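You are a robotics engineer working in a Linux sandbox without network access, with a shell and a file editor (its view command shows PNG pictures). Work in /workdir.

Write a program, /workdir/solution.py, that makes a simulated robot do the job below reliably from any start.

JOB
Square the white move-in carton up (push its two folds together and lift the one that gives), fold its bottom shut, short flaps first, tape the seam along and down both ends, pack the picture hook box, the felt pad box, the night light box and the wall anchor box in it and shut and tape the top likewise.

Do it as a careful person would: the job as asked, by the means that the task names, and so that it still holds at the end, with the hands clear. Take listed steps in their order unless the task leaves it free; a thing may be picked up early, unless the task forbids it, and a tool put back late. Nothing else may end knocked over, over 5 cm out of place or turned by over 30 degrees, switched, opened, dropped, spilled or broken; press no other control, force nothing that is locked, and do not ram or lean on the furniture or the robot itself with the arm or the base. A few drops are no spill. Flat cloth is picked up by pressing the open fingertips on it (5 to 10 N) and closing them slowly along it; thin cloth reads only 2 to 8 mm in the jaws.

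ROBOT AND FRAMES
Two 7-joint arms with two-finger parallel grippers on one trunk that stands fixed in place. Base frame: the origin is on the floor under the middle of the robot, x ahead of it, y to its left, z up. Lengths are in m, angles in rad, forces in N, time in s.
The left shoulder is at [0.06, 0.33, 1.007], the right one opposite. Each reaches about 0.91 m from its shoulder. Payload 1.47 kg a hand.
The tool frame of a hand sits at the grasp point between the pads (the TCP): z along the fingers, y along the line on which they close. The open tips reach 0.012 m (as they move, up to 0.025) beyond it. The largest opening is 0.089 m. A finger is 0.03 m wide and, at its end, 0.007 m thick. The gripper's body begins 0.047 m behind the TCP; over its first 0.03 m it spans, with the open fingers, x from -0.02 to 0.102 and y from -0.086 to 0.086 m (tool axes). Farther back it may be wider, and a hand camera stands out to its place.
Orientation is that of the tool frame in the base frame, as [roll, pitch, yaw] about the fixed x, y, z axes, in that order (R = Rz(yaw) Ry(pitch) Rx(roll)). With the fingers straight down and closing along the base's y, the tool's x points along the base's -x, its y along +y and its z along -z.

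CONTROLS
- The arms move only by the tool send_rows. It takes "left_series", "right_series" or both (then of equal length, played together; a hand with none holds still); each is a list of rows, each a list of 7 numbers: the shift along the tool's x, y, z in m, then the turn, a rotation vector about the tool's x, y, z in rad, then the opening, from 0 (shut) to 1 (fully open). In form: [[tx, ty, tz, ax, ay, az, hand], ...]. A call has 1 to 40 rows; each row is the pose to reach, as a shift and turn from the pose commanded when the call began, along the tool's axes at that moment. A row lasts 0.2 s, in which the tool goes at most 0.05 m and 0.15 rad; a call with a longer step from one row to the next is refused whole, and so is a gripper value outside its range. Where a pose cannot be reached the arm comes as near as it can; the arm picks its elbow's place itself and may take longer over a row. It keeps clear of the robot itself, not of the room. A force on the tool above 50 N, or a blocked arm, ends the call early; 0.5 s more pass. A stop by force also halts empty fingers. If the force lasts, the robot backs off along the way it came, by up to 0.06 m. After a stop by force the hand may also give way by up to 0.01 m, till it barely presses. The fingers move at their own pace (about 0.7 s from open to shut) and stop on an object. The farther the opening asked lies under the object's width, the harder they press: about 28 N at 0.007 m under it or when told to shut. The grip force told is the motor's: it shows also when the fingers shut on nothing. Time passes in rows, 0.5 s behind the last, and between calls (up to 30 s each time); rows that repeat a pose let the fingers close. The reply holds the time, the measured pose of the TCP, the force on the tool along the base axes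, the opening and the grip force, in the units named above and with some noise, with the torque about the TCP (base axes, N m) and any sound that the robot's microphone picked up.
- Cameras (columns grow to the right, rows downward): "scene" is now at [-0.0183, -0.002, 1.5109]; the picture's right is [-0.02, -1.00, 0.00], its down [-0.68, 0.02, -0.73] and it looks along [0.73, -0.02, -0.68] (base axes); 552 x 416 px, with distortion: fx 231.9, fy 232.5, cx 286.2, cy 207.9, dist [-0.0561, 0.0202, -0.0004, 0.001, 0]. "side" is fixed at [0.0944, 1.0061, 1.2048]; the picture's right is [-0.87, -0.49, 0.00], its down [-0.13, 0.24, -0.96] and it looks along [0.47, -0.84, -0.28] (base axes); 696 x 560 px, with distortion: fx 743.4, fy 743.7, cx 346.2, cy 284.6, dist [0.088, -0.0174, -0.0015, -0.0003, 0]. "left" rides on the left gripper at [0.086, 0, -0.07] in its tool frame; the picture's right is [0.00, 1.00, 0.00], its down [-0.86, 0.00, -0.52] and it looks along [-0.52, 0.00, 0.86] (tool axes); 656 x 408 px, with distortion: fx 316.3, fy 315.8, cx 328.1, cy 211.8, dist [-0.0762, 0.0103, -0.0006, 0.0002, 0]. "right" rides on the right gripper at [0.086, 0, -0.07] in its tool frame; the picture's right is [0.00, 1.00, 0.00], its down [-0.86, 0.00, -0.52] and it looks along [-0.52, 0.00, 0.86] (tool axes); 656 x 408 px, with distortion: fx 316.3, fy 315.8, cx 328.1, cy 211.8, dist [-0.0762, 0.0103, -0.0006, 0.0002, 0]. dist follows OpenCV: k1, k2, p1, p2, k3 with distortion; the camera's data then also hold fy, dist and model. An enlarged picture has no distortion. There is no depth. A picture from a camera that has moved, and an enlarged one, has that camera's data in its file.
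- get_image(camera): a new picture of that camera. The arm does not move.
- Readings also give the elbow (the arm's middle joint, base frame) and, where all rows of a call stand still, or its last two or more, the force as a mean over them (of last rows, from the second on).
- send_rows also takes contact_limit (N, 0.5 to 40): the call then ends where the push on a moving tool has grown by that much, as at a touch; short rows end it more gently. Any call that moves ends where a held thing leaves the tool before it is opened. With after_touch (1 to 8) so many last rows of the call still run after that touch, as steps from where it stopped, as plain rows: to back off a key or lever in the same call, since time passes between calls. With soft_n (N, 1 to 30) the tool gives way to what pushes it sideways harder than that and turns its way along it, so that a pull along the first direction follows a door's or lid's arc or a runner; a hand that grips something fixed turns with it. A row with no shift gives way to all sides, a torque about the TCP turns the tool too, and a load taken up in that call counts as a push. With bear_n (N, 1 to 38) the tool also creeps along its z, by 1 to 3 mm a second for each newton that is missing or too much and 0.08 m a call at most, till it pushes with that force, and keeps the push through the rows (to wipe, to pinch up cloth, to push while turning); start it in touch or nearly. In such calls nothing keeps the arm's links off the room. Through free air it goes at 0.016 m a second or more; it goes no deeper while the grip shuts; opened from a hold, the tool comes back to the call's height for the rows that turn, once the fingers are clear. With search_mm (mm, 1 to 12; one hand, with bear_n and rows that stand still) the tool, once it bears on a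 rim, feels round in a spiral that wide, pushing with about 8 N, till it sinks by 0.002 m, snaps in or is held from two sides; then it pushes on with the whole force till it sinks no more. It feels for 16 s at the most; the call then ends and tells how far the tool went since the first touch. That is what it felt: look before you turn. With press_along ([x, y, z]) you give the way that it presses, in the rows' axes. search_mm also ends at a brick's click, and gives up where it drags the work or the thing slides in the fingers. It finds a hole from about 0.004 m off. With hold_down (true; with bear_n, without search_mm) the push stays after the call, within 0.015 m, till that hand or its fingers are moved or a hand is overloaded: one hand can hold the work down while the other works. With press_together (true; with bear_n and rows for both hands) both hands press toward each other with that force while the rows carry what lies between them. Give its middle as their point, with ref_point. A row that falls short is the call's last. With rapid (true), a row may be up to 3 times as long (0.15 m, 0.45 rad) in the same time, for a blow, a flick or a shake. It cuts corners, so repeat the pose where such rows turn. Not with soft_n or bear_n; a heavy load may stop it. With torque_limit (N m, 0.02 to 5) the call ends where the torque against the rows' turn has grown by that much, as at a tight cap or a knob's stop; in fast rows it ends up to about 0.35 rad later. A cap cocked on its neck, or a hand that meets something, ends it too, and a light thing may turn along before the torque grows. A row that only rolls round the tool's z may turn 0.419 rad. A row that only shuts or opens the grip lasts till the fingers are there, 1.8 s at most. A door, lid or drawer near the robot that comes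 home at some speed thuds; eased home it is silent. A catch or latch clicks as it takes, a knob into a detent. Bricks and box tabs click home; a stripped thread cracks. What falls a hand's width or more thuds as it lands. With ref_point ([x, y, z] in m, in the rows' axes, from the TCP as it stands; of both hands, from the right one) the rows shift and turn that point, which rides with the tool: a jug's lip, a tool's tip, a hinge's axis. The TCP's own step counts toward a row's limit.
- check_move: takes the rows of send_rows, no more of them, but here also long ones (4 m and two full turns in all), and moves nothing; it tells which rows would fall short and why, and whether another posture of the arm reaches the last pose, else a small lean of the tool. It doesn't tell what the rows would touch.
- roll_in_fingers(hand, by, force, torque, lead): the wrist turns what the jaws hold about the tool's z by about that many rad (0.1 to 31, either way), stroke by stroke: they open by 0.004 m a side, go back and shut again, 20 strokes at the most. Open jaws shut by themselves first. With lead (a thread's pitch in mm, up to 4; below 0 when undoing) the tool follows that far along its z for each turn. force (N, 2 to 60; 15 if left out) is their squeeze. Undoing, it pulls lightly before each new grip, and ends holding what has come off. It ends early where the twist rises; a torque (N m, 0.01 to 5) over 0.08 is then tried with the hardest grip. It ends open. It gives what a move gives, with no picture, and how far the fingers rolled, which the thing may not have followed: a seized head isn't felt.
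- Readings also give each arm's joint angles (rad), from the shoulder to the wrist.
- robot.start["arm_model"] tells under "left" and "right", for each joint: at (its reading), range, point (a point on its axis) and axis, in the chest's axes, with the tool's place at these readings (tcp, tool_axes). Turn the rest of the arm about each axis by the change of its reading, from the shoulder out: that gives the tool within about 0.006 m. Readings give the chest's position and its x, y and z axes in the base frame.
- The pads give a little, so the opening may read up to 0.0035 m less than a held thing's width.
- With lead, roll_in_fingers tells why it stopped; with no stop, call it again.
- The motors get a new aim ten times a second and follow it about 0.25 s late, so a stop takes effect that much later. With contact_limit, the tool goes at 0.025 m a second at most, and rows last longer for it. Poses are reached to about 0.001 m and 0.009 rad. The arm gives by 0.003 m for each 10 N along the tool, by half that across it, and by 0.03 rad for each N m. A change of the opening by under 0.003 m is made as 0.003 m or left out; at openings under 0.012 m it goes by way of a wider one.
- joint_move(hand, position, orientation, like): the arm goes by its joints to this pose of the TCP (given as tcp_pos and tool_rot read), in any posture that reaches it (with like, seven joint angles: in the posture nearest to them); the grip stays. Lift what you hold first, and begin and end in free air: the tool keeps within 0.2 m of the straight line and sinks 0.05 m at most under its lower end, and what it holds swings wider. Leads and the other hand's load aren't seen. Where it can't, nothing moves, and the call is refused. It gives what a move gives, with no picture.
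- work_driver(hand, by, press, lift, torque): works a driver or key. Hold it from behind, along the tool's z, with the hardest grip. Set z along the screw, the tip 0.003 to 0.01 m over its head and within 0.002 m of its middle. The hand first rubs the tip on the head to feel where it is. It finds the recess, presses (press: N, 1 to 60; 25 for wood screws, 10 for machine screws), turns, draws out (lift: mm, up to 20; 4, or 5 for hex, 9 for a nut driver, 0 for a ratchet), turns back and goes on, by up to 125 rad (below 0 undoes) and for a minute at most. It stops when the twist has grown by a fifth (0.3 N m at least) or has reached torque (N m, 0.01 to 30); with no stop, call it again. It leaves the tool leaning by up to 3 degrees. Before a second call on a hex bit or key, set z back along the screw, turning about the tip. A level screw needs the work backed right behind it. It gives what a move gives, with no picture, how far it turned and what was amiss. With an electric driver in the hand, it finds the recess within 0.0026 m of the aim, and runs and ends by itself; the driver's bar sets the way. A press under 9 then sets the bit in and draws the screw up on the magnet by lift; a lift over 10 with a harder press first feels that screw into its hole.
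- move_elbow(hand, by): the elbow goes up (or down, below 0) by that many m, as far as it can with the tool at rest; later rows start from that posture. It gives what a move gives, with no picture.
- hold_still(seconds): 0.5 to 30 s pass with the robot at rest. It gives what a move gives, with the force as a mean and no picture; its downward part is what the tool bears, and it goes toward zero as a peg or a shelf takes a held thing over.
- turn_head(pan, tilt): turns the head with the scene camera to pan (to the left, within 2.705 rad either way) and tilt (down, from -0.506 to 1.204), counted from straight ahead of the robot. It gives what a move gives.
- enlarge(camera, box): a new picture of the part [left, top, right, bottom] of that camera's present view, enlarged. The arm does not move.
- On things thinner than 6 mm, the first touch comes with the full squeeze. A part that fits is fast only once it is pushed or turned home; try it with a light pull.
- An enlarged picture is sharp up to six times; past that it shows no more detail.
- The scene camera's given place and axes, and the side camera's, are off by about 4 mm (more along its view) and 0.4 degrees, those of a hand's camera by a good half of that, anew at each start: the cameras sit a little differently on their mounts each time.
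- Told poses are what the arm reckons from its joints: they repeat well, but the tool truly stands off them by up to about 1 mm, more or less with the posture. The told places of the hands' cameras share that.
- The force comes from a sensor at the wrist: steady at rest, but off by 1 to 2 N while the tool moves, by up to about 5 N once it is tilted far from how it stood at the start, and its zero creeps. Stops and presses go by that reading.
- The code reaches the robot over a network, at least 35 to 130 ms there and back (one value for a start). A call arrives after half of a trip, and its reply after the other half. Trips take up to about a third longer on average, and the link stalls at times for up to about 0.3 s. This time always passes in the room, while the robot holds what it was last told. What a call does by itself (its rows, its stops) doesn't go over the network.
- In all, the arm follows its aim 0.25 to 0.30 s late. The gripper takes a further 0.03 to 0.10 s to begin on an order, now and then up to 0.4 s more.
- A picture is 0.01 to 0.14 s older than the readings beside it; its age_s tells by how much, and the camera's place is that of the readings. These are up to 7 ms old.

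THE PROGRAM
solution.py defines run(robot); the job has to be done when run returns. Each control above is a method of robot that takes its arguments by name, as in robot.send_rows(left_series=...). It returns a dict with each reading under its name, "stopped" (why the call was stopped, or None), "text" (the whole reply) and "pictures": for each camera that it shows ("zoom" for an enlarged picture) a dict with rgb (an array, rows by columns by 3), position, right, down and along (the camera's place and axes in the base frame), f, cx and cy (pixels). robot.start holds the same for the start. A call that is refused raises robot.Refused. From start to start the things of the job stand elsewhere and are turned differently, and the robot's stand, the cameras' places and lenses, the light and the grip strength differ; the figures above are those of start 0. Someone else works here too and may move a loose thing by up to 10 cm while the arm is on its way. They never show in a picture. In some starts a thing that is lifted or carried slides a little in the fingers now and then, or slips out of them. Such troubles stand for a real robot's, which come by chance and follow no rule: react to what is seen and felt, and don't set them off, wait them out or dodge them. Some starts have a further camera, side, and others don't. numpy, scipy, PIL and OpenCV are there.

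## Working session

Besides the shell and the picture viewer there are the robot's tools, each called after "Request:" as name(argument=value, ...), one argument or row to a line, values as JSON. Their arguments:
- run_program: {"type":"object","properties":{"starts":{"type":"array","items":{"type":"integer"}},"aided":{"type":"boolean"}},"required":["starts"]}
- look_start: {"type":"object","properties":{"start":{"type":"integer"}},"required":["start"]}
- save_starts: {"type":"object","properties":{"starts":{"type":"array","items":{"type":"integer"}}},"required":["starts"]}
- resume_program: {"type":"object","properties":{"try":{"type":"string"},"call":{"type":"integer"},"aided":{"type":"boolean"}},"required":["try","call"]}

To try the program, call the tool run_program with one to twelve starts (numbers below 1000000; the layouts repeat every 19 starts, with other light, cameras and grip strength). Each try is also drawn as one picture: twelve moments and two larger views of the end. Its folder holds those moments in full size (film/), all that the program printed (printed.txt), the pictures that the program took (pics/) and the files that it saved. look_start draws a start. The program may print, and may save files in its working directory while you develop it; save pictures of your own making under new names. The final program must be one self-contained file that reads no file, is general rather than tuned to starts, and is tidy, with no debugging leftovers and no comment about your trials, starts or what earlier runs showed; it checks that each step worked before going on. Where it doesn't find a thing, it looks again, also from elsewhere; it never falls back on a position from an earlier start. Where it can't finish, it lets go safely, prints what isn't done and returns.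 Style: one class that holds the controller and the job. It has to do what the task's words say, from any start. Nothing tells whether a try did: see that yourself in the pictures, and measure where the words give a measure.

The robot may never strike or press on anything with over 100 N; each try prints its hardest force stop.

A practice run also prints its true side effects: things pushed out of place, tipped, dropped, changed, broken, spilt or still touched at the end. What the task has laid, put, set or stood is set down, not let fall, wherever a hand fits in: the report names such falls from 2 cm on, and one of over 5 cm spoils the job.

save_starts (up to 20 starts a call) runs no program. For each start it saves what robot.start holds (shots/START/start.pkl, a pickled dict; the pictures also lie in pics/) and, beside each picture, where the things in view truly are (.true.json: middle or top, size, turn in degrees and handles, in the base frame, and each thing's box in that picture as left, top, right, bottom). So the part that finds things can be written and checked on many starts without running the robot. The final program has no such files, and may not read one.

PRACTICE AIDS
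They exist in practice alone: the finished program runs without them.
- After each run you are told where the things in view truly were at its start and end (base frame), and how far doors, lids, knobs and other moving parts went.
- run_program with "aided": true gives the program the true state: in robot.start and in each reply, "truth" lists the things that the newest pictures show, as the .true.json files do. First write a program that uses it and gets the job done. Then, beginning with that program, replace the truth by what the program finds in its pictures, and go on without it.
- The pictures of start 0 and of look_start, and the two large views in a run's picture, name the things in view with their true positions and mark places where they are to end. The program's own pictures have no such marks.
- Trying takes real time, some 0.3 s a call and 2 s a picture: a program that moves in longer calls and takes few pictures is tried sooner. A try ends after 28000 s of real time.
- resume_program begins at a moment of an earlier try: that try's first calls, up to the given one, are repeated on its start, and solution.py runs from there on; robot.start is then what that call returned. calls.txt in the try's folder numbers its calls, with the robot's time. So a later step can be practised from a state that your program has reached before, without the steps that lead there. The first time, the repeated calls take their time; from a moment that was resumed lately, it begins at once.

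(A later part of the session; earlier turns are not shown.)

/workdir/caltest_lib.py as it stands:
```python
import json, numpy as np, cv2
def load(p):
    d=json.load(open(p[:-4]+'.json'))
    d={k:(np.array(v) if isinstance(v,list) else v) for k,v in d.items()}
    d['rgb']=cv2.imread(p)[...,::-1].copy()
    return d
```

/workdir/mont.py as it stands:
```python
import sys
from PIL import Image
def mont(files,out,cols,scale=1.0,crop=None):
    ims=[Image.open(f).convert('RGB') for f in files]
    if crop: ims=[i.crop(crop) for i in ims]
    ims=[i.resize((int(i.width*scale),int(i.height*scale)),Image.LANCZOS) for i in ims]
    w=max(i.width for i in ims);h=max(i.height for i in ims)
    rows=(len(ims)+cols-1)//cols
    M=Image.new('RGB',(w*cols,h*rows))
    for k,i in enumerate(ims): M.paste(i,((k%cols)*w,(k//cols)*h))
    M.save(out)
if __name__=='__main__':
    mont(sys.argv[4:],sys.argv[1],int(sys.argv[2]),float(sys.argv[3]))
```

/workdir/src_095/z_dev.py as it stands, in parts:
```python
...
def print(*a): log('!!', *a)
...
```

Request:
run_program(
  starts=[141,147,149,150,151,152,153,154,155,156,157,158],
)

```text
start 141: the program ran to its end; ended at 984 s after 485 calls; force stops 0; side effects: none; picture: runs/095_start141/film.png
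truly, at the start (base frame, m): white move-in carton middle [0.69, -0.18, 0.742], turned -90.0 degrees; picture hook box middle [0.639, 0.158, 0.766], turned 39.0 degrees; white move-in carton inside top [0.645, -0.18, 0.818], turned -90.0 degrees; felt pad box middle [0.73, 0.23, 0.763], turned 39.0 degrees; night light box middle [0.577, 0.235, 0.768], turned 39.0 degrees; wall anchor box middle [0.667, 0.308, 0.765], turned 39.0 degrees; white move-in carton left bottom flap middle [0.605, -0.145, 0.748], turned to 0.0 degrees (shut 90.0, open 0.0); white move-in carton front bottom flap middle [0.601, -0.18, 0.742], turned to 0.0 degrees (shut 90.0, open 0.0); white move-in carton back bottom flap middle [0.601, -0.33, 0.751], turned to 0.0 degrees (shut 90.0, open 0.0); white move-in carton left wall middle [0.69, -0.145, 0.748], turned to 2.0 degrees (shut 90.0, open 0.0); white move-in carton right bottom flap middle [0.605, -0.365, 0.744], turned to -0.0 degrees (shut 90.0, open 0.0); white move-in carton back wall middle [0.69, -0.33, 0.751], turned to 178.0 degrees (shut 90.0, open 0.0)
truly, at the end (base frame, m): white move-in carton middle [0.617, -0.228, 0.792], turned 163.0 degrees; picture hook box middle [0.693, -0.19, 0.764], turned -106.0 degrees; white move-in carton inside top [0.64, -0.155, 0.748], turned 163.0 degrees; felt pad box middle [0.611, -0.168, 0.76], turned -107.0 degrees; night light box middle [0.681, -0.184, 0.8], turned -107.0 degrees; wall anchor box middle [0.618, -0.167, 0.79], turned -107.0 degrees
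truly, parts that move: white move-in carton left bottom flap turns from 90 (shut) to 0 (open) degrees: 0 at the start, 0 to 158.2 on the way, 89.7 at the end; white move-in carton front bottom flap turns from 90 (shut) to 0 (open) degrees: 0 at the start, -0.2 to 90.5 on the way, 90 at the end; white move-in carton back bottom flap turns from 90 (shut) to 0 (open) degrees: 0 at the start, -1.5 to 90.4 on the way, 90 at the end; white move-in carton left wall turns from 90 (shut) to 0 (open) degrees: 2 at the start, 2 to 135 on the way, 87.9 at the end; white move-in carton right bottom flap turns from 90 (shut) to 0 (open) degrees: -0 at the start, -0 to 149.9 on the way, 89.7 at the end; white move-in carton back wall turns from 90 (shut) to 0 (open) degrees: 178 at the start, 45 to 178 on the way, 92.1 at the end; white move-in carton back top flap turns from 90 (shut) to 0 (open) degrees: 0 at the start, -59.1 to 90.9 on the way, 90.3 at the end; white move-in carton front top flap turns from 90 (shut) to 0 (open) degrees: 0 at the start, -108.6 to 90.3 on the way, 90.2 at the end
The carton is packed and taped.

start 147: the program ran to its end; ended at 959 s after 506 calls; force stops 0; side effects: none; picture: runs/095_start147/film.png
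truly, at the start (base frame, m): white move-in carton middle [0.596, -0.222, 0.742], turned -68.0 degrees; picture hook box middle [0.61, 0.174, 0.766], turned -134.0 degrees; white move-in carton inside top [0.555, -0.238, 0.818], turned -68.0 degrees; felt pad box middle [0.53, 0.09, 0.763], turned -134.0 degrees; night light box middle [0.682, 0.105, 0.768], turned -134.0 degrees; wall anchor box middle [0.602, 0.021, 0.765], turned -134.0 degrees; spares board middle [0.606, 0.097, 0.744], turned -134.0 degrees; white move-in carton left bottom flap middle [0.504, -0.221, 0.748], turned to 0.0 degrees (shut 90.0, open 0.0); white move-in carton front bottom flap middle [0.514, -0.255, 0.742], turned to 0.0 degrees (shut 90.0, open 0.0); white move-in carton left wall middle [0.583, -0.189, 0.748], turned to 2.0 degrees (shut 90.0, open 0.0); white move-in carton back bottom flap middle [0.569, -0.394, 0.751], turned to 0.0 degrees (shut 90.0, open 0.0); white move-in carton right bottom flap middle [0.586, -0.425, 0.744], turned to -0.0 degrees (shut 90.0, open 0.0); white move-in carton back wall middle [0.652, -0.361, 0.751], turned to 178.0 degrees (shut 90.0, open 0.0); white move-in carton left top flap middle [0.662, -0.158, 0.748], turned to 0.0 degrees (shut 90.0, open 0.0); white move-in carton front top flap middle [0.679, -0.189, 0.742], turned to 0.0 degrees (shut 90.0, open 0.0)
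truly, at the end (base frame, m): white move-in carton middle [0.564, -0.281, 0.792], turned 170.0 degrees; picture hook box middle [0.619, -0.238, 0.764], turned 80.0 degrees; white move-in carton inside top [0.577, -0.205, 0.748], turned 170.0 degrees; felt pad box middle [0.555, -0.225, 0.759], turned -99.0 degrees; night light box middle [0.623, -0.235, 0.8], turned 81.0 degrees; wall anchor box middle [0.553, -0.223, 0.79], turned -99.0 degrees; red tape gun middle [0.604, -0.558, 0.769], turned -2.0 degrees
truly, parts that move: white move-in carton left bottom flap turns from 90 (shut) to 0 (open) degrees: 0 at the start, 0 to 156.8 on the way, 89.7 at the end; white move-in carton front bottom flap turns from 90 (shut) to 0 (open) degrees: 0 at the start, 0 to 90.4 on the way, 90 at the end; white move-in carton left wall turns from 90 (shut) to 0 (open) degrees: 2 at the start, 2 to 135 on the way, 87.5 at the end; white move-in carton back bottom flap turns from 90 (shut) to 0 (open) degrees: 0 at the start, -1.5 to 90.3 on the way, 90 at the end; white move-in carton right bottom flap turns from 90 (shut) to 0 (open) degrees: -0 at the start, -0 to 150.1 on the way, 89.7 at the end; white move-in carton back wall turns from 90 (shut) to 0 (open) degrees: 178 at the start, 45 to 178 on the way, 92.5 at the end; white move-in carton left top flap turns from 90 (shut) to 0 (open) degrees: 0 at the start, 0 to 104.8 on the way, 90 at the end; white move-in carton front top flap turns from 90 (shut) to 0 (open) degrees: 0 at the start, -108.7 to 90.3 on the way, 90.2 at the end
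The carton is packed and taped.

start 149: the program ran to its end; ended at 906 s after 460 calls; force stops 0; side effects: none; picture: runs/095_start149/film.png
truly, at the start (base frame, m): white move-in carton middle [0.625, -0.072, 0.742], turned -79.0 degrees; picture hook box middle [0.588, 0.306, 0.766], turned -56.0 degrees; white move-in carton inside top [0.581, -0.08, 0.818], turned -79.0 degrees; felt pad box middle [0.653, 0.21, 0.763], turned -56.0 degrees; night light box middle [0.67, 0.363, 0.768], turned -56.0 degrees; wall anchor box middle [0.736, 0.267, 0.765], turned -56.0 degrees; white move-in carton left bottom flap middle [0.535, -0.053, 0.748], turned to 0.0 degrees (shut 90.0, open 0.0); white move-in carton front bottom flap middle [0.538, -0.089, 0.742], turned to 0.0 degrees (shut 90.0, open 0.0); white move-in carton back bottom flap middle [0.566, -0.236, 0.751], turned to 0.0 degrees (shut 90.0, open 0.0); white move-in carton left wall middle [0.619, -0.037, 0.748], turned to 2.0 degrees (shut 90.0, open 0.0); white move-in carton right bottom flap middle [0.577, -0.27, 0.744], turned to -0.0 degrees (shut 90.0, open 0.0); white move-in carton back wall middle [0.654, -0.219, 0.751], turned to 178.0 degrees (shut 90.0, open 0.0)
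truly, at the end (base frame, m): white move-in carton middle [0.622, -0.221, 0.792], turned 163.0 degrees; picture hook box middle [0.685, -0.181, 0.764], turned -106.0 degrees; white move-in carton inside top [0.644, -0.147, 0.748], turned 163.0 degrees; felt pad box middle [0.621, -0.161, 0.76], turned -107.0 degrees; night light box middle [0.691, -0.182, 0.8], turned -107.0 degrees; wall anchor box middle [0.623, -0.163, 0.79], turned -106.0 degrees
truly, parts that move: white move-in carton left bottom flap turns from 90 (shut) to 0 (open) degrees: 0 at the start, 0 to 153.9 on the way, 89.7 at the end; white move-in carton front bottom flap turns from 90 (shut) to 0 (open) degrees: 0 at the start, -1.1 to 90.5 on the way, 90 at the end; white move-in carton back bottom flap turns from 90 (shut) to 0 (open) degrees: 0 at the start, -1.5 to 90.5 on the way, 90 at the end; white move-in carton left wall turns from 90 (shut) to 0 (open) degrees: 2 at the start, 2 to 135 on the way, 88.5 at the end; white move-in carton right bottom flap turns from 90 (shut) to 0 (open) degrees: -0 at the start, -0 to 154.4 on the way, 89.7 at the end; white move-in carton back wall turns from 90 (shut) to 0 (open) degrees: 178 at the start, 45 to 178 on the way, 91.5 at the end; white move-in carton right wall turns from 90 (shut) to 0 (open) degrees: 2 at the start, 2 to 135 on the way, 88.5 at the end; white move-in carton back top flap turns from 90 (shut) to 0 (open) degrees: 0 at the start, -59.1 to 91 on the way, 90.3 at the end
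The carton is packed and taped.

start 150: the program ran to its end; ended at 893 s after 449 calls; force stops 0; side effects: none; picture: runs/095_start150/film.png
truly, at the start (base frame, m): white move-in carton middle [0.552, -0.173, 0.742], turned -69.0 degrees; picture hook box middle [0.616, 0.187, 0.766], turned 106.0 degrees; white move-in carton inside top [0.511, -0.188, 0.818], turned -69.0 degrees; felt pad box middle [0.584, 0.299, 0.763], turned 106.0 degrees; night light box middle [0.52, 0.16, 0.768], turned 106.0 degrees; wall anchor box middle [0.488, 0.271, 0.765], turned 106.0 degrees; white move-in carton back bottom flap middle [0.522, -0.344, 0.751], turned to 0.0 degrees (shut 90.0, open 0.0); white move-in carton back wall middle [0.605, -0.313, 0.751], turned to 178.0 degrees (shut 90.0, open 0.0); white move-in carton front bottom flap middle [0.469, -0.204, 0.742], turned to 0.0 degrees (shut 90.0, open 0.0); white move-in carton left bottom flap middle [0.46, -0.17, 0.748], turned to 0.0 degrees (shut 90.0, open 0.0); white move-in carton right bottom flap middle [0.538, -0.376, 0.744], turned to -0.0 degrees (shut 90.0, open 0.0); white move-in carton left wall middle [0.54, -0.14, 0.748], turned to 2.0 degrees (shut 90.0, open 0.0); white move-in carton right wall middle [0.617, -0.346, 0.744], turned to 2.0 degrees (shut 90.0, open 0.0); white move-in carton back top flap middle [0.688, -0.282, 0.751], turned to 0.0 degrees (shut 90.0, open 0.0); white move-in carton front top flap middle [0.635, -0.141, 0.742], turned to 0.0 degrees (shut 90.0, open 0.0); white move-in carton left top flap middle [0.619, -0.11, 0.748], turned to 0.0 degrees (shut 90.0, open 0.0)
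truly, at the end (base frame, m): white move-in carton middle [0.588, -0.202, 0.792], turned 163.0 degrees; picture hook box middle [0.65, -0.162, 0.764], turned 74.0 degrees; white move-in carton inside top [0.61, -0.128, 0.748], turned 163.0 degrees; felt pad box middle [0.584, -0.142, 0.76], turned 74.0 degrees; night light box middle [0.653, -0.163, 0.8], turned 74.0 degrees; wall anchor box middle [0.589, -0.142, 0.79], turned 74.0 degrees; red tape gun middle [0.601, -0.534, 0.769], turned 19.0 degrees
truly, parts that move: white move-in carton back bottom flap turns from 90 (shut) to 0 (open) degrees: 0 at the start, -1.5 to 90.4 on the way, 90 at the end; white move-in carton back wall turns from 90 (shut) to 0 (open) degrees: 178 at the start, 45 to 178 on the way, 92 at the end; white move-in carton front bottom flap turns from 90 (shut) to 0 (open) degrees: 0 at the start, -1.5 to 90.5 on the way, 90 at the end; white move-in carton left bottom flap turns from 90 (shut) to 0 (open) degrees: 0 at the start, 0 to 156.2 on the way, 89.7 at the end; white move-in carton right bottom flap turns from 90 (shut) to 0 (open) degrees: -0 at the start, -0 to 153.2 on the way, 89.7 at the end; white move-in carton left wall turns from 90 (shut) to 0 (open) degrees: 2 at the start, 2 to 135 on the way, 88 at the end; white move-in carton right wall turns from 90 (shut) to 0 (open) degrees: 2 at the start, 2 to 135 on the way, 88 at the end; white move-in carton back top flap turns from 90 (shut) to 0 (open) degrees: 0 at the start, -59.1 to 90.9 on the way, 90.3 at the end
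The carton is packed and taped.

start 151: the program ran to its end; ended at 897 s after 453 calls; force stops 0; side effects: none; picture: runs/095_start151/film.png
truly, at the start (base frame, m): white move-in carton middle [0.668, -0.175, 0.742], turned -83.0 degrees; picture hook box middle [0.608, 0.135, 0.766], turned -51.0 degrees; white move-in carton inside top [0.624, -0.18, 0.818], turned -83.0 degrees; felt pad box middle [0.681, 0.045, 0.763], turned -51.0 degrees; night light box middle [0.686, 0.198, 0.768], turned -51.0 degrees; wall anchor box middle [0.759, 0.108, 0.765], turned -51.0 degrees; white move-in carton left bottom flap middle [0.58, -0.15, 0.748], turned to 0.0 degrees (shut 90.0, open 0.0); white move-in carton front bottom flap middle [0.58, -0.186, 0.742], turned to 0.0 degrees (shut 90.0, open 0.0); white move-in carton back bottom flap middle [0.599, -0.334, 0.751], turned to 0.0 degrees (shut 90.0, open 0.0); white move-in carton left wall middle [0.664, -0.14, 0.748], turned to 2.0 degrees (shut 90.0, open 0.0); white move-in carton right bottom flap middle [0.608, -0.369, 0.744], turned to -0.0 degrees (shut 90.0, open 0.0); white move-in carton back wall middle [0.687, -0.323, 0.751], turned to 178.0 degrees (shut 90.0, open 0.0); white move-in carton left top flap middle [0.748, -0.129, 0.748], turned to 0.0 degrees (shut 90.0, open 0.0); white move-in carton front top flap middle [0.757, -0.163, 0.742], turned to 0.0 degrees (shut 90.0, open 0.0)
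truly, at the end (base frame, m): white move-in carton middle [0.611, -0.237, 0.792], turned 162.0 degrees; picture hook box middle [0.674, -0.195, 0.764], turned -107.0 degrees; white move-in carton inside top [0.635, -0.164, 0.748], turned 162.0 degrees; felt pad box middle [0.61, -0.174, 0.76], turned -108.0 degrees; night light box middle [0.676, -0.198, 0.8], turned -108.0 degrees; wall anchor box middle [0.611, -0.175, 0.79], turned -108.0 degrees
truly, parts that move: white move-in carton left bottom flap turns from 90 (shut) to 0 (open) degrees: 0 at the start, 0 to 155.5 on the way, 89.7 at the end; white move-in carton front bottom flap turns from 90 (shut) to 0 (open) degrees: 0 at the start, -0.3 to 90.4 on the way, 90 at the end; white move-in carton back bottom flap turns from 90 (shut) to 0 (open) degrees: 0 at the start, -1.5 to 90.4 on the way, 90 at the end; white move-in carton left wall turns from 90 (shut) to 0 (open) degrees: 2 at the start, 2 to 135 on the way, 87.7 at the end; white move-in carton right bottom flap turns from 90 (shut) to 0 (open) degrees: -0 at the start, -0 to 151.1 on the way, 89.7 at the end; white move-in carton back wall turns from 90 (shut) to 0 (open) degrees: 178 at the start, 45 to 178 on the way, 92.3 at the end; white move-in carton left top flap turns from 90 (shut) to 0 (open) degrees: 0 at the start, 0 to 104.7 on the way, 90 at the end; white move-in carton front top flap turns from 90 (shut) to 0 (open) degrees: 0 at the start, -108.8 to 90.3 on the way, 90.2 at the end
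The carton is packed and taped.

start 152: the program ran to its end; ended at 927 s after 465 calls; force stops 0; side effects: none; picture: runs/095_start152/film.png
truly, at the start (base frame, m): picture hook box middle [0.805, 0.281, 0.766], turned -172.0 degrees; white move-in carton inside top [0.645, -0.23, 0.818], turned -90.0 degrees; felt pad box middle [0.69, 0.264, 0.763], turned -172.0 degrees; night light box middle [0.82, 0.182, 0.768], turned -172.0 degrees; wall anchor box middle [0.705, 0.165, 0.765], turned -172.0 degrees; white move-in carton left bottom flap middle [0.605, -0.195, 0.748], turned to 0.0 degrees (shut 90.0, open 0.0); white move-in carton front bottom flap middle [0.601, -0.23, 0.742], turned to 0.0 degrees (shut 90.0, open 0.0); white move-in carton back bottom flap middle [0.601, -0.38, 0.751], turned to 0.0 degrees (shut 90.0, open 0.0); white move-in carton right bottom flap middle [0.605, -0.415, 0.744], turned to -0.0 degrees (shut 90.0, open 0.0); white move-in carton left wall middle [0.69, -0.195, 0.748], turned to 2.0 degrees (shut 90.0, open 0.0)
truly, at the end (base frame, m): white move-in carton middle [0.617, -0.228, 0.792], turned 164.0 degrees; picture hook box middle [0.678, -0.188, 0.764], turned 74.0 degrees; white move-in carton inside top [0.638, -0.154, 0.748], turned 164.0 degrees; felt pad box middle [0.615, -0.168, 0.759], turned 74.0 degrees; night light box middle [0.679, -0.191, 0.8], turned 74.0 degrees; wall anchor box middle [0.612, -0.172, 0.79], turned 74.0 degrees
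truly, parts that move: white move-in carton left bottom flap turns from 90 (shut) to 0 (open) degrees: 0 at the start, 0 to 157.2 on the way, 89.7 at the end; white move-in carton front bottom flap turns from 90 (shut) to 0 (open) degrees: 0 at the start, 0 to 90.5 on the way, 90 at the end; white move-in carton back bottom flap turns from 90 (shut) to 0 (open) degrees: 0 at the start, -1.5 to 90.4 on the way, 90 at the end; white move-in carton right bottom flap turns from 90 (shut) to 0 (open) degrees: -0 at the start, -0 to 152.6 on the way, 89.7 at the end; white move-in carton left wall turns from 90 (shut) to 0 (open) degrees: 2 at the start, 2 to 135 on the way, 87.8 at the end; white move-in carton back wall turns from 90 (shut) to 0 (open) degrees: 178 at the start, 45 to 178 on the way, 92.2 at the end; white move-in carton right wall turns from 90 (shut) to 0 (open) degrees: 2 at the start, 2 to 135 on the way, 87.8 at the end; white move-in carton back top flap turns from 90 (shut) to 0 (open) degrees: 0 at the start, -59 to 90.8 on the way, 90.3 at the end
The carton is packed and taped.

start 153: the program ran to its end; ended at 891 s after 446 calls; force stops 0; side effects: none; picture: runs/095_start153/film.png
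truly, at the start (base frame, m): white move-in carton middle [0.59, -0.23, 0.742], turned -90.0 degrees; picture hook box middle [0.652, 0.213, 0.766], turned -79.0 degrees; white move-in carton inside top [0.545, -0.23, 0.818], turned -90.0 degrees; felt pad box middle [0.674, 0.099, 0.763], turned -79.0 degrees; night light box middle [0.75, 0.233, 0.768], turned -79.0 degrees; wall anchor box middle [0.772, 0.119, 0.765], turned -79.0 degrees; white move-in carton left bottom flap middle [0.505, -0.195, 0.748], turned to 0.0 degrees (shut 90.0, open 0.0); white move-in carton front bottom flap middle [0.501, -0.23, 0.742], turned to 0.0 degrees (shut 90.0, open 0.0); white move-in carton back bottom flap middle [0.501, -0.38, 0.751], turned to 0.0 degrees (shut 90.0, open 0.0); white move-in carton left wall middle [0.59, -0.195, 0.748], turned to 2.0 degrees (shut 90.0, open 0.0); white move-in carton back wall middle [0.59, -0.38, 0.751], turned to 178.0 degrees (shut 90.0, open 0.0); white move-in carton left top flap middle [0.675, -0.195, 0.748], turned to 0.0 degrees (shut 90.0, open 0.0)
truly, at the end (base frame, m): white move-in carton middle [0.573, -0.21, 0.792], turned 154.0 degrees; picture hook box middle [0.639, -0.183, 0.764], turned -116.0 degrees; white move-in carton inside top [0.607, -0.141, 0.748], turned 154.0 degrees; felt pad box middle [0.577, -0.152, 0.76], turned -116.0 degrees; night light box middle [0.644, -0.184, 0.8], turned -116.0 degrees; wall anchor box middle [0.579, -0.153, 0.79], turned -116.0 degrees; red tape gun middle [0.618, -0.577, 0.769], turned 0.0 degrees
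truly, parts that move: white move-in carton left bottom flap turns from 90 (shut) to 0 (open) degrees: 0 at the start, 0 to 151 on the way, 89.7 at the end; white move-in carton front bottom flap turns from 90 (shut) to 0 (open) degrees: 0 at the start, -0.2 to 90.4 on the way, 90 at the end; white move-in carton back bottom flap turns from 90 (shut) to 0 (open) degrees: 0 at the start, -1.5 to 90.5 on the way, 90 at the end; white move-in carton left wall turns from 90 (shut) to 0 (open) degrees: 2 at the start, 2 to 135 on the way, 88 at the end; white move-in carton back wall turns from 90 (shut) to 0 (open) degrees: 178 at the start, 45 to 178 on the way, 92 at the end; white move-in carton left top flap turns from 90 (shut) to 0 (open) degrees: 0 at the start, 0 to 104.7 on the way, 90 at the end; white move-in carton right bottom flap turns from 90 (shut) to 0 (open) degrees: -0 at the start, -0 to 158.8 on the way, 89.7 at the end; white move-in carton back top flap turns from 90 (shut) to 0 (open) degrees: 0 at the start, -58.6 to 90.9 on the way, 90.3 at the end
The carton is packed and taped.

start 154: the program ran to its end; ended at 896 s after 461 calls; force stops 0; side effects: none; picture: runs/095_start154/film.png
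truly, at the start (base frame, m): white move-in carton middle [0.688, -0.151, 0.742], turned -96.0 degrees; picture hook box middle [0.672, 0.096, 0.766], turned 56.0 degrees; white move-in carton inside top [0.644, -0.146, 0.818], turned -96.0 degrees; felt pad box middle [0.738, 0.192, 0.763], turned 56.0 degrees; night light box middle [0.59, 0.153, 0.768], turned 56.0 degrees; wall anchor box middle [0.655, 0.248, 0.765], turned 56.0 degrees; white move-in carton left bottom flap middle [0.608, -0.106, 0.748], turned to 0.0 degrees (shut 90.0, open 0.0); white move-in carton front bottom flap middle [0.6, -0.141, 0.742], turned to 0.0 degrees (shut 90.0, open 0.0); white move-in carton back bottom flap middle [0.583, -0.29, 0.751], turned to 0.0 degrees (shut 90.0, open 0.0); white move-in carton right bottom flap middle [0.583, -0.325, 0.744], turned to -0.0 degrees (shut 90.0, open 0.0)
truly, at the end (base frame, m): white move-in carton middle [0.619, -0.233, 0.792], turned 164.0 degrees; picture hook box middle [0.68, -0.193, 0.764], turned -106.0 degrees; white move-in carton inside top [0.64, -0.159, 0.748], turned 164.0 degrees; felt pad box middle [0.618, -0.167, 0.759], turned -105.0 degrees; night light box middle [0.681, -0.19, 0.8], turned 76.0 degrees; wall anchor box middle [0.617, -0.17, 0.79], turned -105.0 degrees
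truly, parts that move: white move-in carton left bottom flap turns from 90 (shut) to 0 (open) degrees: 0 at the start, 0 to 159.5 on the way, 89.7 at the end; white move-in carton front bottom flap turns from 90 (shut) to 0 (open) degrees: 0 at the start, -0.2 to 90.5 on the way, 90 at the end; white move-in carton back bottom flap turns from 90 (shut) to 0 (open) degrees: 0 at the start, -1.5 to 90.4 on the way, 90 at the end; white move-in carton right bottom flap turns from 90 (shut) to 0 (open) degrees: -0 at the start, -0 to 148.9 on the way, 89.7 at the end; white move-in carton back wall turns from 90 (shut) to 0 (open) degrees: 178 at the start, 45 to 178 on the way, 91.8 at the end; white move-in carton left wall turns from 90 (shut) to 0 (open) degrees: 2 at the start, 2 to 135 on the way, 88.2 at the end; white move-in carton back top flap turns from 90 (shut) to 0 (open) degrees: 0 at the start, -59.3 to 91 on the way, 90.3 at the end; white move-in carton front top flap turns from 90 (shut) to 0 (open) degrees: 0 at the start, -108.8 to 90.3 on the way, 90.2 at the end
The carton is packed and taped.

start 155: the program ran to its end; ended at 967 s after 495 calls; force stops 0; side effects: none; picture: runs/095_start155/film.png
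truly, at the start (base frame, m): picture hook box middle [0.651, 0.128, 0.766], turned -91.0 degrees; white move-in carton inside top [0.553, -0.321, 0.818], turned -79.0 degrees; felt pad box middle [0.649, 0.012, 0.763], turned -91.0 degrees; night light box middle [0.751, 0.126, 0.768], turned -91.0 degrees; wall anchor box middle [0.749, 0.01, 0.765], turned -91.0 degrees; white move-in carton front bottom flap middle [0.509, -0.33, 0.742], turned to 0.0 degrees (shut 90.0, open 0.0); white move-in carton left bottom flap middle [0.507, -0.295, 0.748], turned to 0.0 degrees (shut 90.0, open 0.0); white move-in carton back bottom flap middle [0.538, -0.477, 0.751], turned to 0.0 degrees (shut 90.0, open 0.0); white move-in carton right bottom flap middle [0.548, -0.511, 0.744], turned to -0.0 degrees (shut 90.0, open 0.0); white move-in carton left wall middle [0.59, -0.279, 0.748], turned to 2.0 degrees (shut 90.0, open 0.0); white move-in carton back wall middle [0.625, -0.46, 0.751], turned to 178.0 degrees (shut 90.0, open 0.0); white move-in carton right wall middle [0.632, -0.495, 0.744], turned to 2.0 degrees (shut 90.0, open 0.0); white move-in carton left top flap middle [0.673, -0.263, 0.748], turned to 0.0 degrees (shut 90.0, open 0.0); white move-in carton front top flap middle [0.684, -0.296, 0.742], turned to 0.0 degrees (shut 90.0, open 0.0); white move-in carton back top flap middle [0.712, -0.443, 0.751], turned to 0.0 degrees (shut 90.0, open 0.0)
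truly, at the end (base frame, m): white move-in carton middle [0.592, -0.269, 0.792], turned 168.0 degrees; picture hook box middle [0.654, -0.222, 0.764], turned -101.0 degrees; white move-in carton inside top [0.607, -0.194, 0.748], turned 168.0 degrees; felt pad box middle [0.585, -0.209, 0.759], turned -101.0 degrees; night light box middle [0.654, -0.222, 0.8], turned -101.0 degrees; wall anchor box middle [0.587, -0.208, 0.79], turned 78.0 degrees
truly, parts that move: white move-in carton front bottom flap turns from 90 (shut) to 0 (open) degrees: 0 at the start, -0.8 to 90.4 on the way, 90 at the end; white move-in carton left bottom flap turns from 90 (shut) to 0 (open) degrees: 0 at the start, 0 to 154.5 on the way, 89.7 at the end; white move-in carton back bottom flap turns from 90 (shut) to 0 (open) degrees: 0 at the start, -1.5 to 90.4 on the way, 90 at the end; white move-in carton right bottom flap turns from 90 (shut) to 0 (open) degrees: -0 at the start, -0 to 154.2 on the way, 89.7 at the end; white move-in carton left wall turns from 90 (shut) to 0 (open) degrees: 2 at the start, 2 to 135 on the way, 87.8 at the end; white move-in carton back wall turns from 90 (shut) to 0 (open) degrees: 178 at the start, 45 to 178 on the way, 92.2 at the end; white move-in carton right wall turns from 90 (shut) to 0 (open) degrees: 2 at the start, 2 to 135 on the way, 87.8 at the end; white move-in carton left top flap turns from 90 (shut) to 0 (open) degrees: 0 at the start, 0 to 104.8 on the way, 89.9 at the end
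The carton is packed and taped.

start 156: the program ran to its end; ended at 901 s after 464 calls; force stops 0; side effects: none; picture: runs/095_start156/film.png
truly, at the start (base frame, m): white move-in carton middle [0.628, -0.256, 0.742], turned -120.0 degrees; picture hook box middle [0.729, 0.182, 0.766], turned 109.0 degrees; white move-in carton inside top [0.59, -0.234, 0.818], turned -120.0 degrees; felt pad box middle [0.691, 0.292, 0.763], turned 109.0 degrees; night light box middle [0.635, 0.149, 0.768], turned 109.0 degrees; wall anchor box middle [0.596, 0.258, 0.765], turned 109.0 degrees; white move-in carton back bottom flap middle [0.476, -0.342, 0.751], turned to 0.0 degrees (shut 90.0, open 0.0); white move-in carton front bottom flap middle [0.552, -0.212, 0.742], turned to 0.0 degrees (shut 90.0, open 0.0); white move-in carton left bottom flap middle [0.573, -0.183, 0.748], turned to 0.0 degrees (shut 90.0, open 0.0); white move-in carton right bottom flap middle [0.462, -0.374, 0.744], turned to -0.0 degrees (shut 90.0, open 0.0); spares board middle [0.663, 0.22, 0.744], turned 109.0 degrees; white move-in carton back wall middle [0.553, -0.386, 0.751], turned to 178.0 degrees (shut 90.0, open 0.0); white move-in carton left wall middle [0.646, -0.226, 0.748], turned to 2.0 degrees (shut 90.0, open 0.0); white move-in carton back top flap middle [0.63, -0.431, 0.751], turned to 0.0 degrees (shut 90.0, open 0.0)
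truly, at the end (base frame, m): white move-in carton middle [0.588, -0.226, 0.792], turned 163.0 degrees; picture hook box middle [0.65, -0.186, 0.764], turned 74.0 degrees; white move-in carton inside top [0.611, -0.152, 0.748], turned 163.0 degrees; felt pad box middle [0.583, -0.165, 0.76], turned 74.0 degrees; night light box middle [0.657, -0.189, 0.8], turned 73.0 degrees; wall anchor box middle [0.587, -0.176, 0.79], turned 73.0 degrees; red tape gun middle [0.617, -0.575, 0.769], turned -15.0 degrees
truly, parts that move: white move-in carton back bottom flap turns from 90 (shut) to 0 (open) degrees: 0 at the start, -1.5 to 90.4 on the way, 90 at the end; white move-in carton front bottom flap turns from 90 (shut) to 0 (open) degrees: 0 at the start, -0.5 to 90.5 on the way, 90 at the end; white move-in carton left bottom flap turns from 90 (shut) to 0 (open) degrees: 0 at the start, 0 to 156 on the way, 89.7 at the end; white move-in carton right bottom flap turns from 90 (shut) to 0 (open) degrees: -0 at the start, -0 to 151.1 on the way, 89.7 at the end; white move-in carton back wall turns from 90 (shut) to 0 (open) degrees: 178 at the start, 45 to 178 on the way, 92 at the end; white move-in carton left wall turns from 90 (shut) to 0 (open) degrees: 2 at the start, 2 to 135 on the way, 88 at the end; white move-in carton back top flap turns from 90 (shut) to 0 (open) degrees: 0 at the start, -58.9 to 90.6 on the way, 90.3 at the end; white move-in carton front top flap turns from 90 (shut) to 0 (open) degrees: 0 at the start, -108.8 to 90.3 on the way, 90.2 at the end
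The carton is packed and taped.

start 157: the program ran to its end; ended at 972 s after 488 calls; force stops 0; side effects: none; picture: runs/095_start157/film.png
truly, at the start (base frame, m): white move-in carton middle [0.635, -0.15, 0.742], turned -87.0 degrees; picture hook box middle [0.794, 0.209, 0.766], turned -127.0 degrees; white move-in carton inside top [0.591, -0.152, 0.818], turned -87.0 degrees; felt pad box middle [0.724, 0.117, 0.763], turned -127.0 degrees; night light box middle [0.874, 0.149, 0.768], turned -127.0 degrees; wall anchor box middle [0.804, 0.056, 0.765], turned -127.0 degrees; white move-in carton back bottom flap middle [0.554, -0.304, 0.751], turned to 0.0 degrees (shut 90.0, open 0.0); white move-in carton front bottom flap middle [0.547, -0.154, 0.742], turned to 0.0 degrees (shut 90.0, open 0.0); white move-in carton left bottom flap middle [0.549, -0.119, 0.748], turned to 0.0 degrees (shut 90.0, open 0.0); white move-in carton right bottom flap middle [0.559, -0.339, 0.744], turned to -0.0 degrees (shut 90.0, open 0.0); white move-in carton back wall middle [0.643, -0.3, 0.751], turned to 178.0 degrees (shut 90.0, open 0.0); white move-in carton left wall middle [0.634, -0.115, 0.748], turned to 2.0 degrees (shut 90.0, open 0.0); white move-in carton right wall middle [0.644, -0.335, 0.744], turned to 2.0 degrees (shut 90.0, open 0.0)
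truly, at the end (base frame, m): white move-in carton middle [0.612, -0.23, 0.792], turned 163.0 degrees; picture hook box middle [0.677, -0.189, 0.764], turned 73.0 degrees; white move-in carton inside top [0.634, -0.156, 0.748], turned 163.0 degrees; felt pad box middle [0.613, -0.162, 0.759], turned 73.0 degrees; night light box middle [0.689, -0.186, 0.8], turned 75.0 degrees; wall anchor box middle [0.61, -0.168, 0.79], turned 73.0 degrees
truly, parts that move: white move-in carton back bottom flap turns from 90 (shut) to 0 (open) degrees: 0 at the start, -1.5 to 90.4 on the way, 90 at the end; white move-in carton front bottom flap turns from 90 (shut) to 0 (open) degrees: 0 at the start, 0 to 90.5 on the way, 90 at the end; white move-in carton left bottom flap turns from 90 (shut) to 0 (open) degrees: 0 at the start, 0 to 155.1 on the way, 89.7 at the end; white move-in carton right bottom flap turns from 90 (shut) to 0 (open) degrees: -0 at the start, -0 to 152.9 on the way, 89.7 at the end; white move-in carton back wall turns from 90 (shut) to 0 (open) degrees: 178 at the start, 45 to 178 on the way, 92 at the end; white move-in carton left wall turns from 90 (shut) to 0 (open) degrees: 2 at the start, 2 to 135 on the way, 88 at the end; white move-in carton right wall turns from 90 (shut) to 0 (open) degrees: 2 at the start, 2 to 135 on the way, 88 at the end; white move-in carton back top flap turns from 90 (shut) to 0 (open) degrees: 0 at the start, -58.9 to 90.9 on the way, 90.3 at the end
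The carton is packed and taped.

start 158: the program ran to its end; ended at 917 s after 458 calls; force stops 0; side effects: none; picture: runs/095_start158/film.png
truly, at the start (base frame, m): white move-in carton middle [0.666, -0.107, 0.742], turned -107.0 degrees; picture hook box middle [0.506, 0.244, 0.766], turned -17.0 degrees; white move-in carton inside top [0.624, -0.094, 0.818], turned -107.0 degrees; felt pad box middle [0.617, 0.21, 0.763], turned -17.0 degrees; night light box middle [0.536, 0.34, 0.768], turned -17.0 degrees; wall anchor box middle [0.647, 0.305, 0.765], turned -17.0 degrees; white move-in carton back bottom flap middle [0.537, -0.224, 0.751], turned to 0.0 degrees (shut 90.0, open 0.0); white move-in carton right bottom flap middle [0.531, -0.259, 0.744], turned to -0.0 degrees (shut 90.0, open 0.0); white move-in carton back wall middle [0.622, -0.25, 0.751], turned to 178.0 degrees (shut 90.0, open 0.0); white move-in carton front bottom flap middle [0.581, -0.081, 0.742], turned to 0.0 degrees (shut 90.0, open 0.0); white move-in carton left bottom flap middle [0.595, -0.048, 0.748], turned to 0.0 degrees (shut 90.0, open 0.0); white move-in carton back top flap middle [0.707, -0.276, 0.751], turned to 0.0 degrees (shut 90.0, open 0.0); white move-in carton left wall middle [0.677, -0.073, 0.748], turned to 2.0 degrees (shut 90.0, open 0.0); white move-in carton front top flap middle [0.751, -0.133, 0.742], turned to 0.0 degrees (shut 90.0, open 0.0); white move-in carton left top flap middle [0.758, -0.098, 0.748], turned to 0.0 degrees (shut 90.0, open 0.0); spares board middle [0.577, 0.275, 0.744], turned -17.0 degrees
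truly, at the end (base frame, m): white move-in carton middle [0.617, -0.229, 0.792], turned 163.0 degrees; picture hook box middle [0.676, -0.187, 0.764], turned 74.0 degrees; white move-in carton inside top [0.639, -0.156, 0.748], turned 163.0 degrees; felt pad box middle [0.61, -0.169, 0.76], turned -106.0 degrees; night light box middle [0.682, -0.188, 0.8], turned -106.0 degrees; wall anchor box middle [0.615, -0.17, 0.79], turned -106.0 degrees; red tape gun middle [0.648, -0.515, 0.769], turned 21.0 degrees
truly, parts that move: white move-in carton back bottom flap turns from 90 (shut) to 0 (open) degrees: 0 at the start, -1.5 to 90.3 on the way, 90 at the end; white move-in carton right bottom flap turns from 90 (shut) to 0 (open) degrees: -0 at the start, -0 to 148.2 on the way, 89.7 at the end; white move-in carton back wall turns from 90 (shut) to 0 (open) degrees: 178 at the start, 45 to 178 on the way, 92.5 at the end; white move-in carton front bottom flap turns from 90 (shut) to 0 (open) degrees: 0 at the start, -1.2 to 90.3 on the way, 90 at the end; white move-in carton left bottom flap turns from 90 (shut) to 0 (open) degrees: 0 at the start, 0 to 158.2 on the way, 89.7 at the end; white move-in carton back top flap turns from 90 (shut) to 0 (open) degrees: 0 at the start, -59.3 to 90.8 on the way, 90.3 at the end; white move-in carton left wall turns from 90 (shut) to 0 (open) degrees: 2 at the start, 2 to 135 on the way, 87.5 at the end; white move-in carton front top flap turns from 90 (shut) to 0 (open) degrees: 0 at the start, -108.4 to 90.3 on the way, 90.2 at the end
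The carton is packed and taped.
```

```bash
cd /workdir; fs=""; for d in runs/095_start*; do fs="$fs $(ls $d/pics/*zoom.png | tail -2 | head -1)"; done; python3 mont.py v/a.png 4 0.6 $fs; cat runs/095_*/printed.txt | sort | uniq -c
```

```text
     12 The carton is packed and taped.
```

View /workdir/v/a.png

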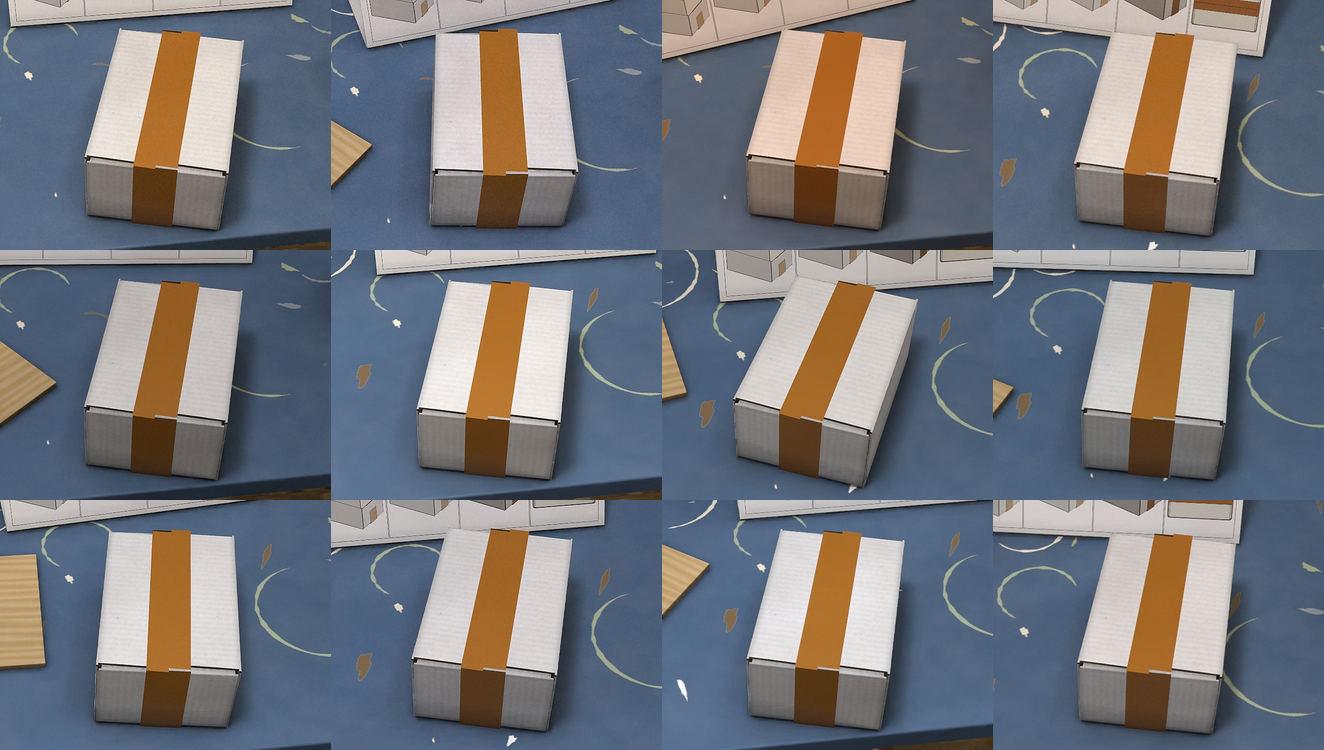

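```bash
cd /workdir; cat > gunrest.py <<'E'
import numpy as np, cv2
from solution import *
from caltest_lib import *
a=load('keep/f140/177_zoom.png')['rgb'][50:270,120:290]; b=load('keep/f140/179_right.png')['rgb'][0:200,150:330]
c=load('keep/f140/155_right.png')['rgb'][0:370,190:400]
z=load('keep/f141/009_zoom.png')['rgb'][50:280,410:552]
r=lambda im:cv2.resize(im,(int(im.shape[1]*620/im.shape[0]),620),interpolation=cv2.INTER_CUBIC)
cv2.imwrite('v/a.png',np.hstack([r(a),r(b),r(c),r(z)])[...,::-1])
E
python3 gunrest.py; grep -h -o '{[^{]*tape gun[^}]*}' shots/0/pics/*.true.json | head -2; python3 - <<'E'
import json,glob
for f in sorted(glob.glob('/workdir/shots/*/pics/*.true.json')):
    d=json.load(open(f))
    for t in (d if isinstance(d,list) else d.get('things',d)):
        if 'gun' in t['name']: print(f[15:35],t); break
    else: continue
    break
E
```

```text
12/pics/000_left.tru {'name': 'red tape gun', 'centre': [0.62, -0.625, 0.769], 'size': [0.307, 0.125, 0.058], 'yaw': 0.0, 'tilt': 0, 'foot_top_z': [0.74, 0.798], 'handles': [[0.526, -0.642, 0.769]]}
```

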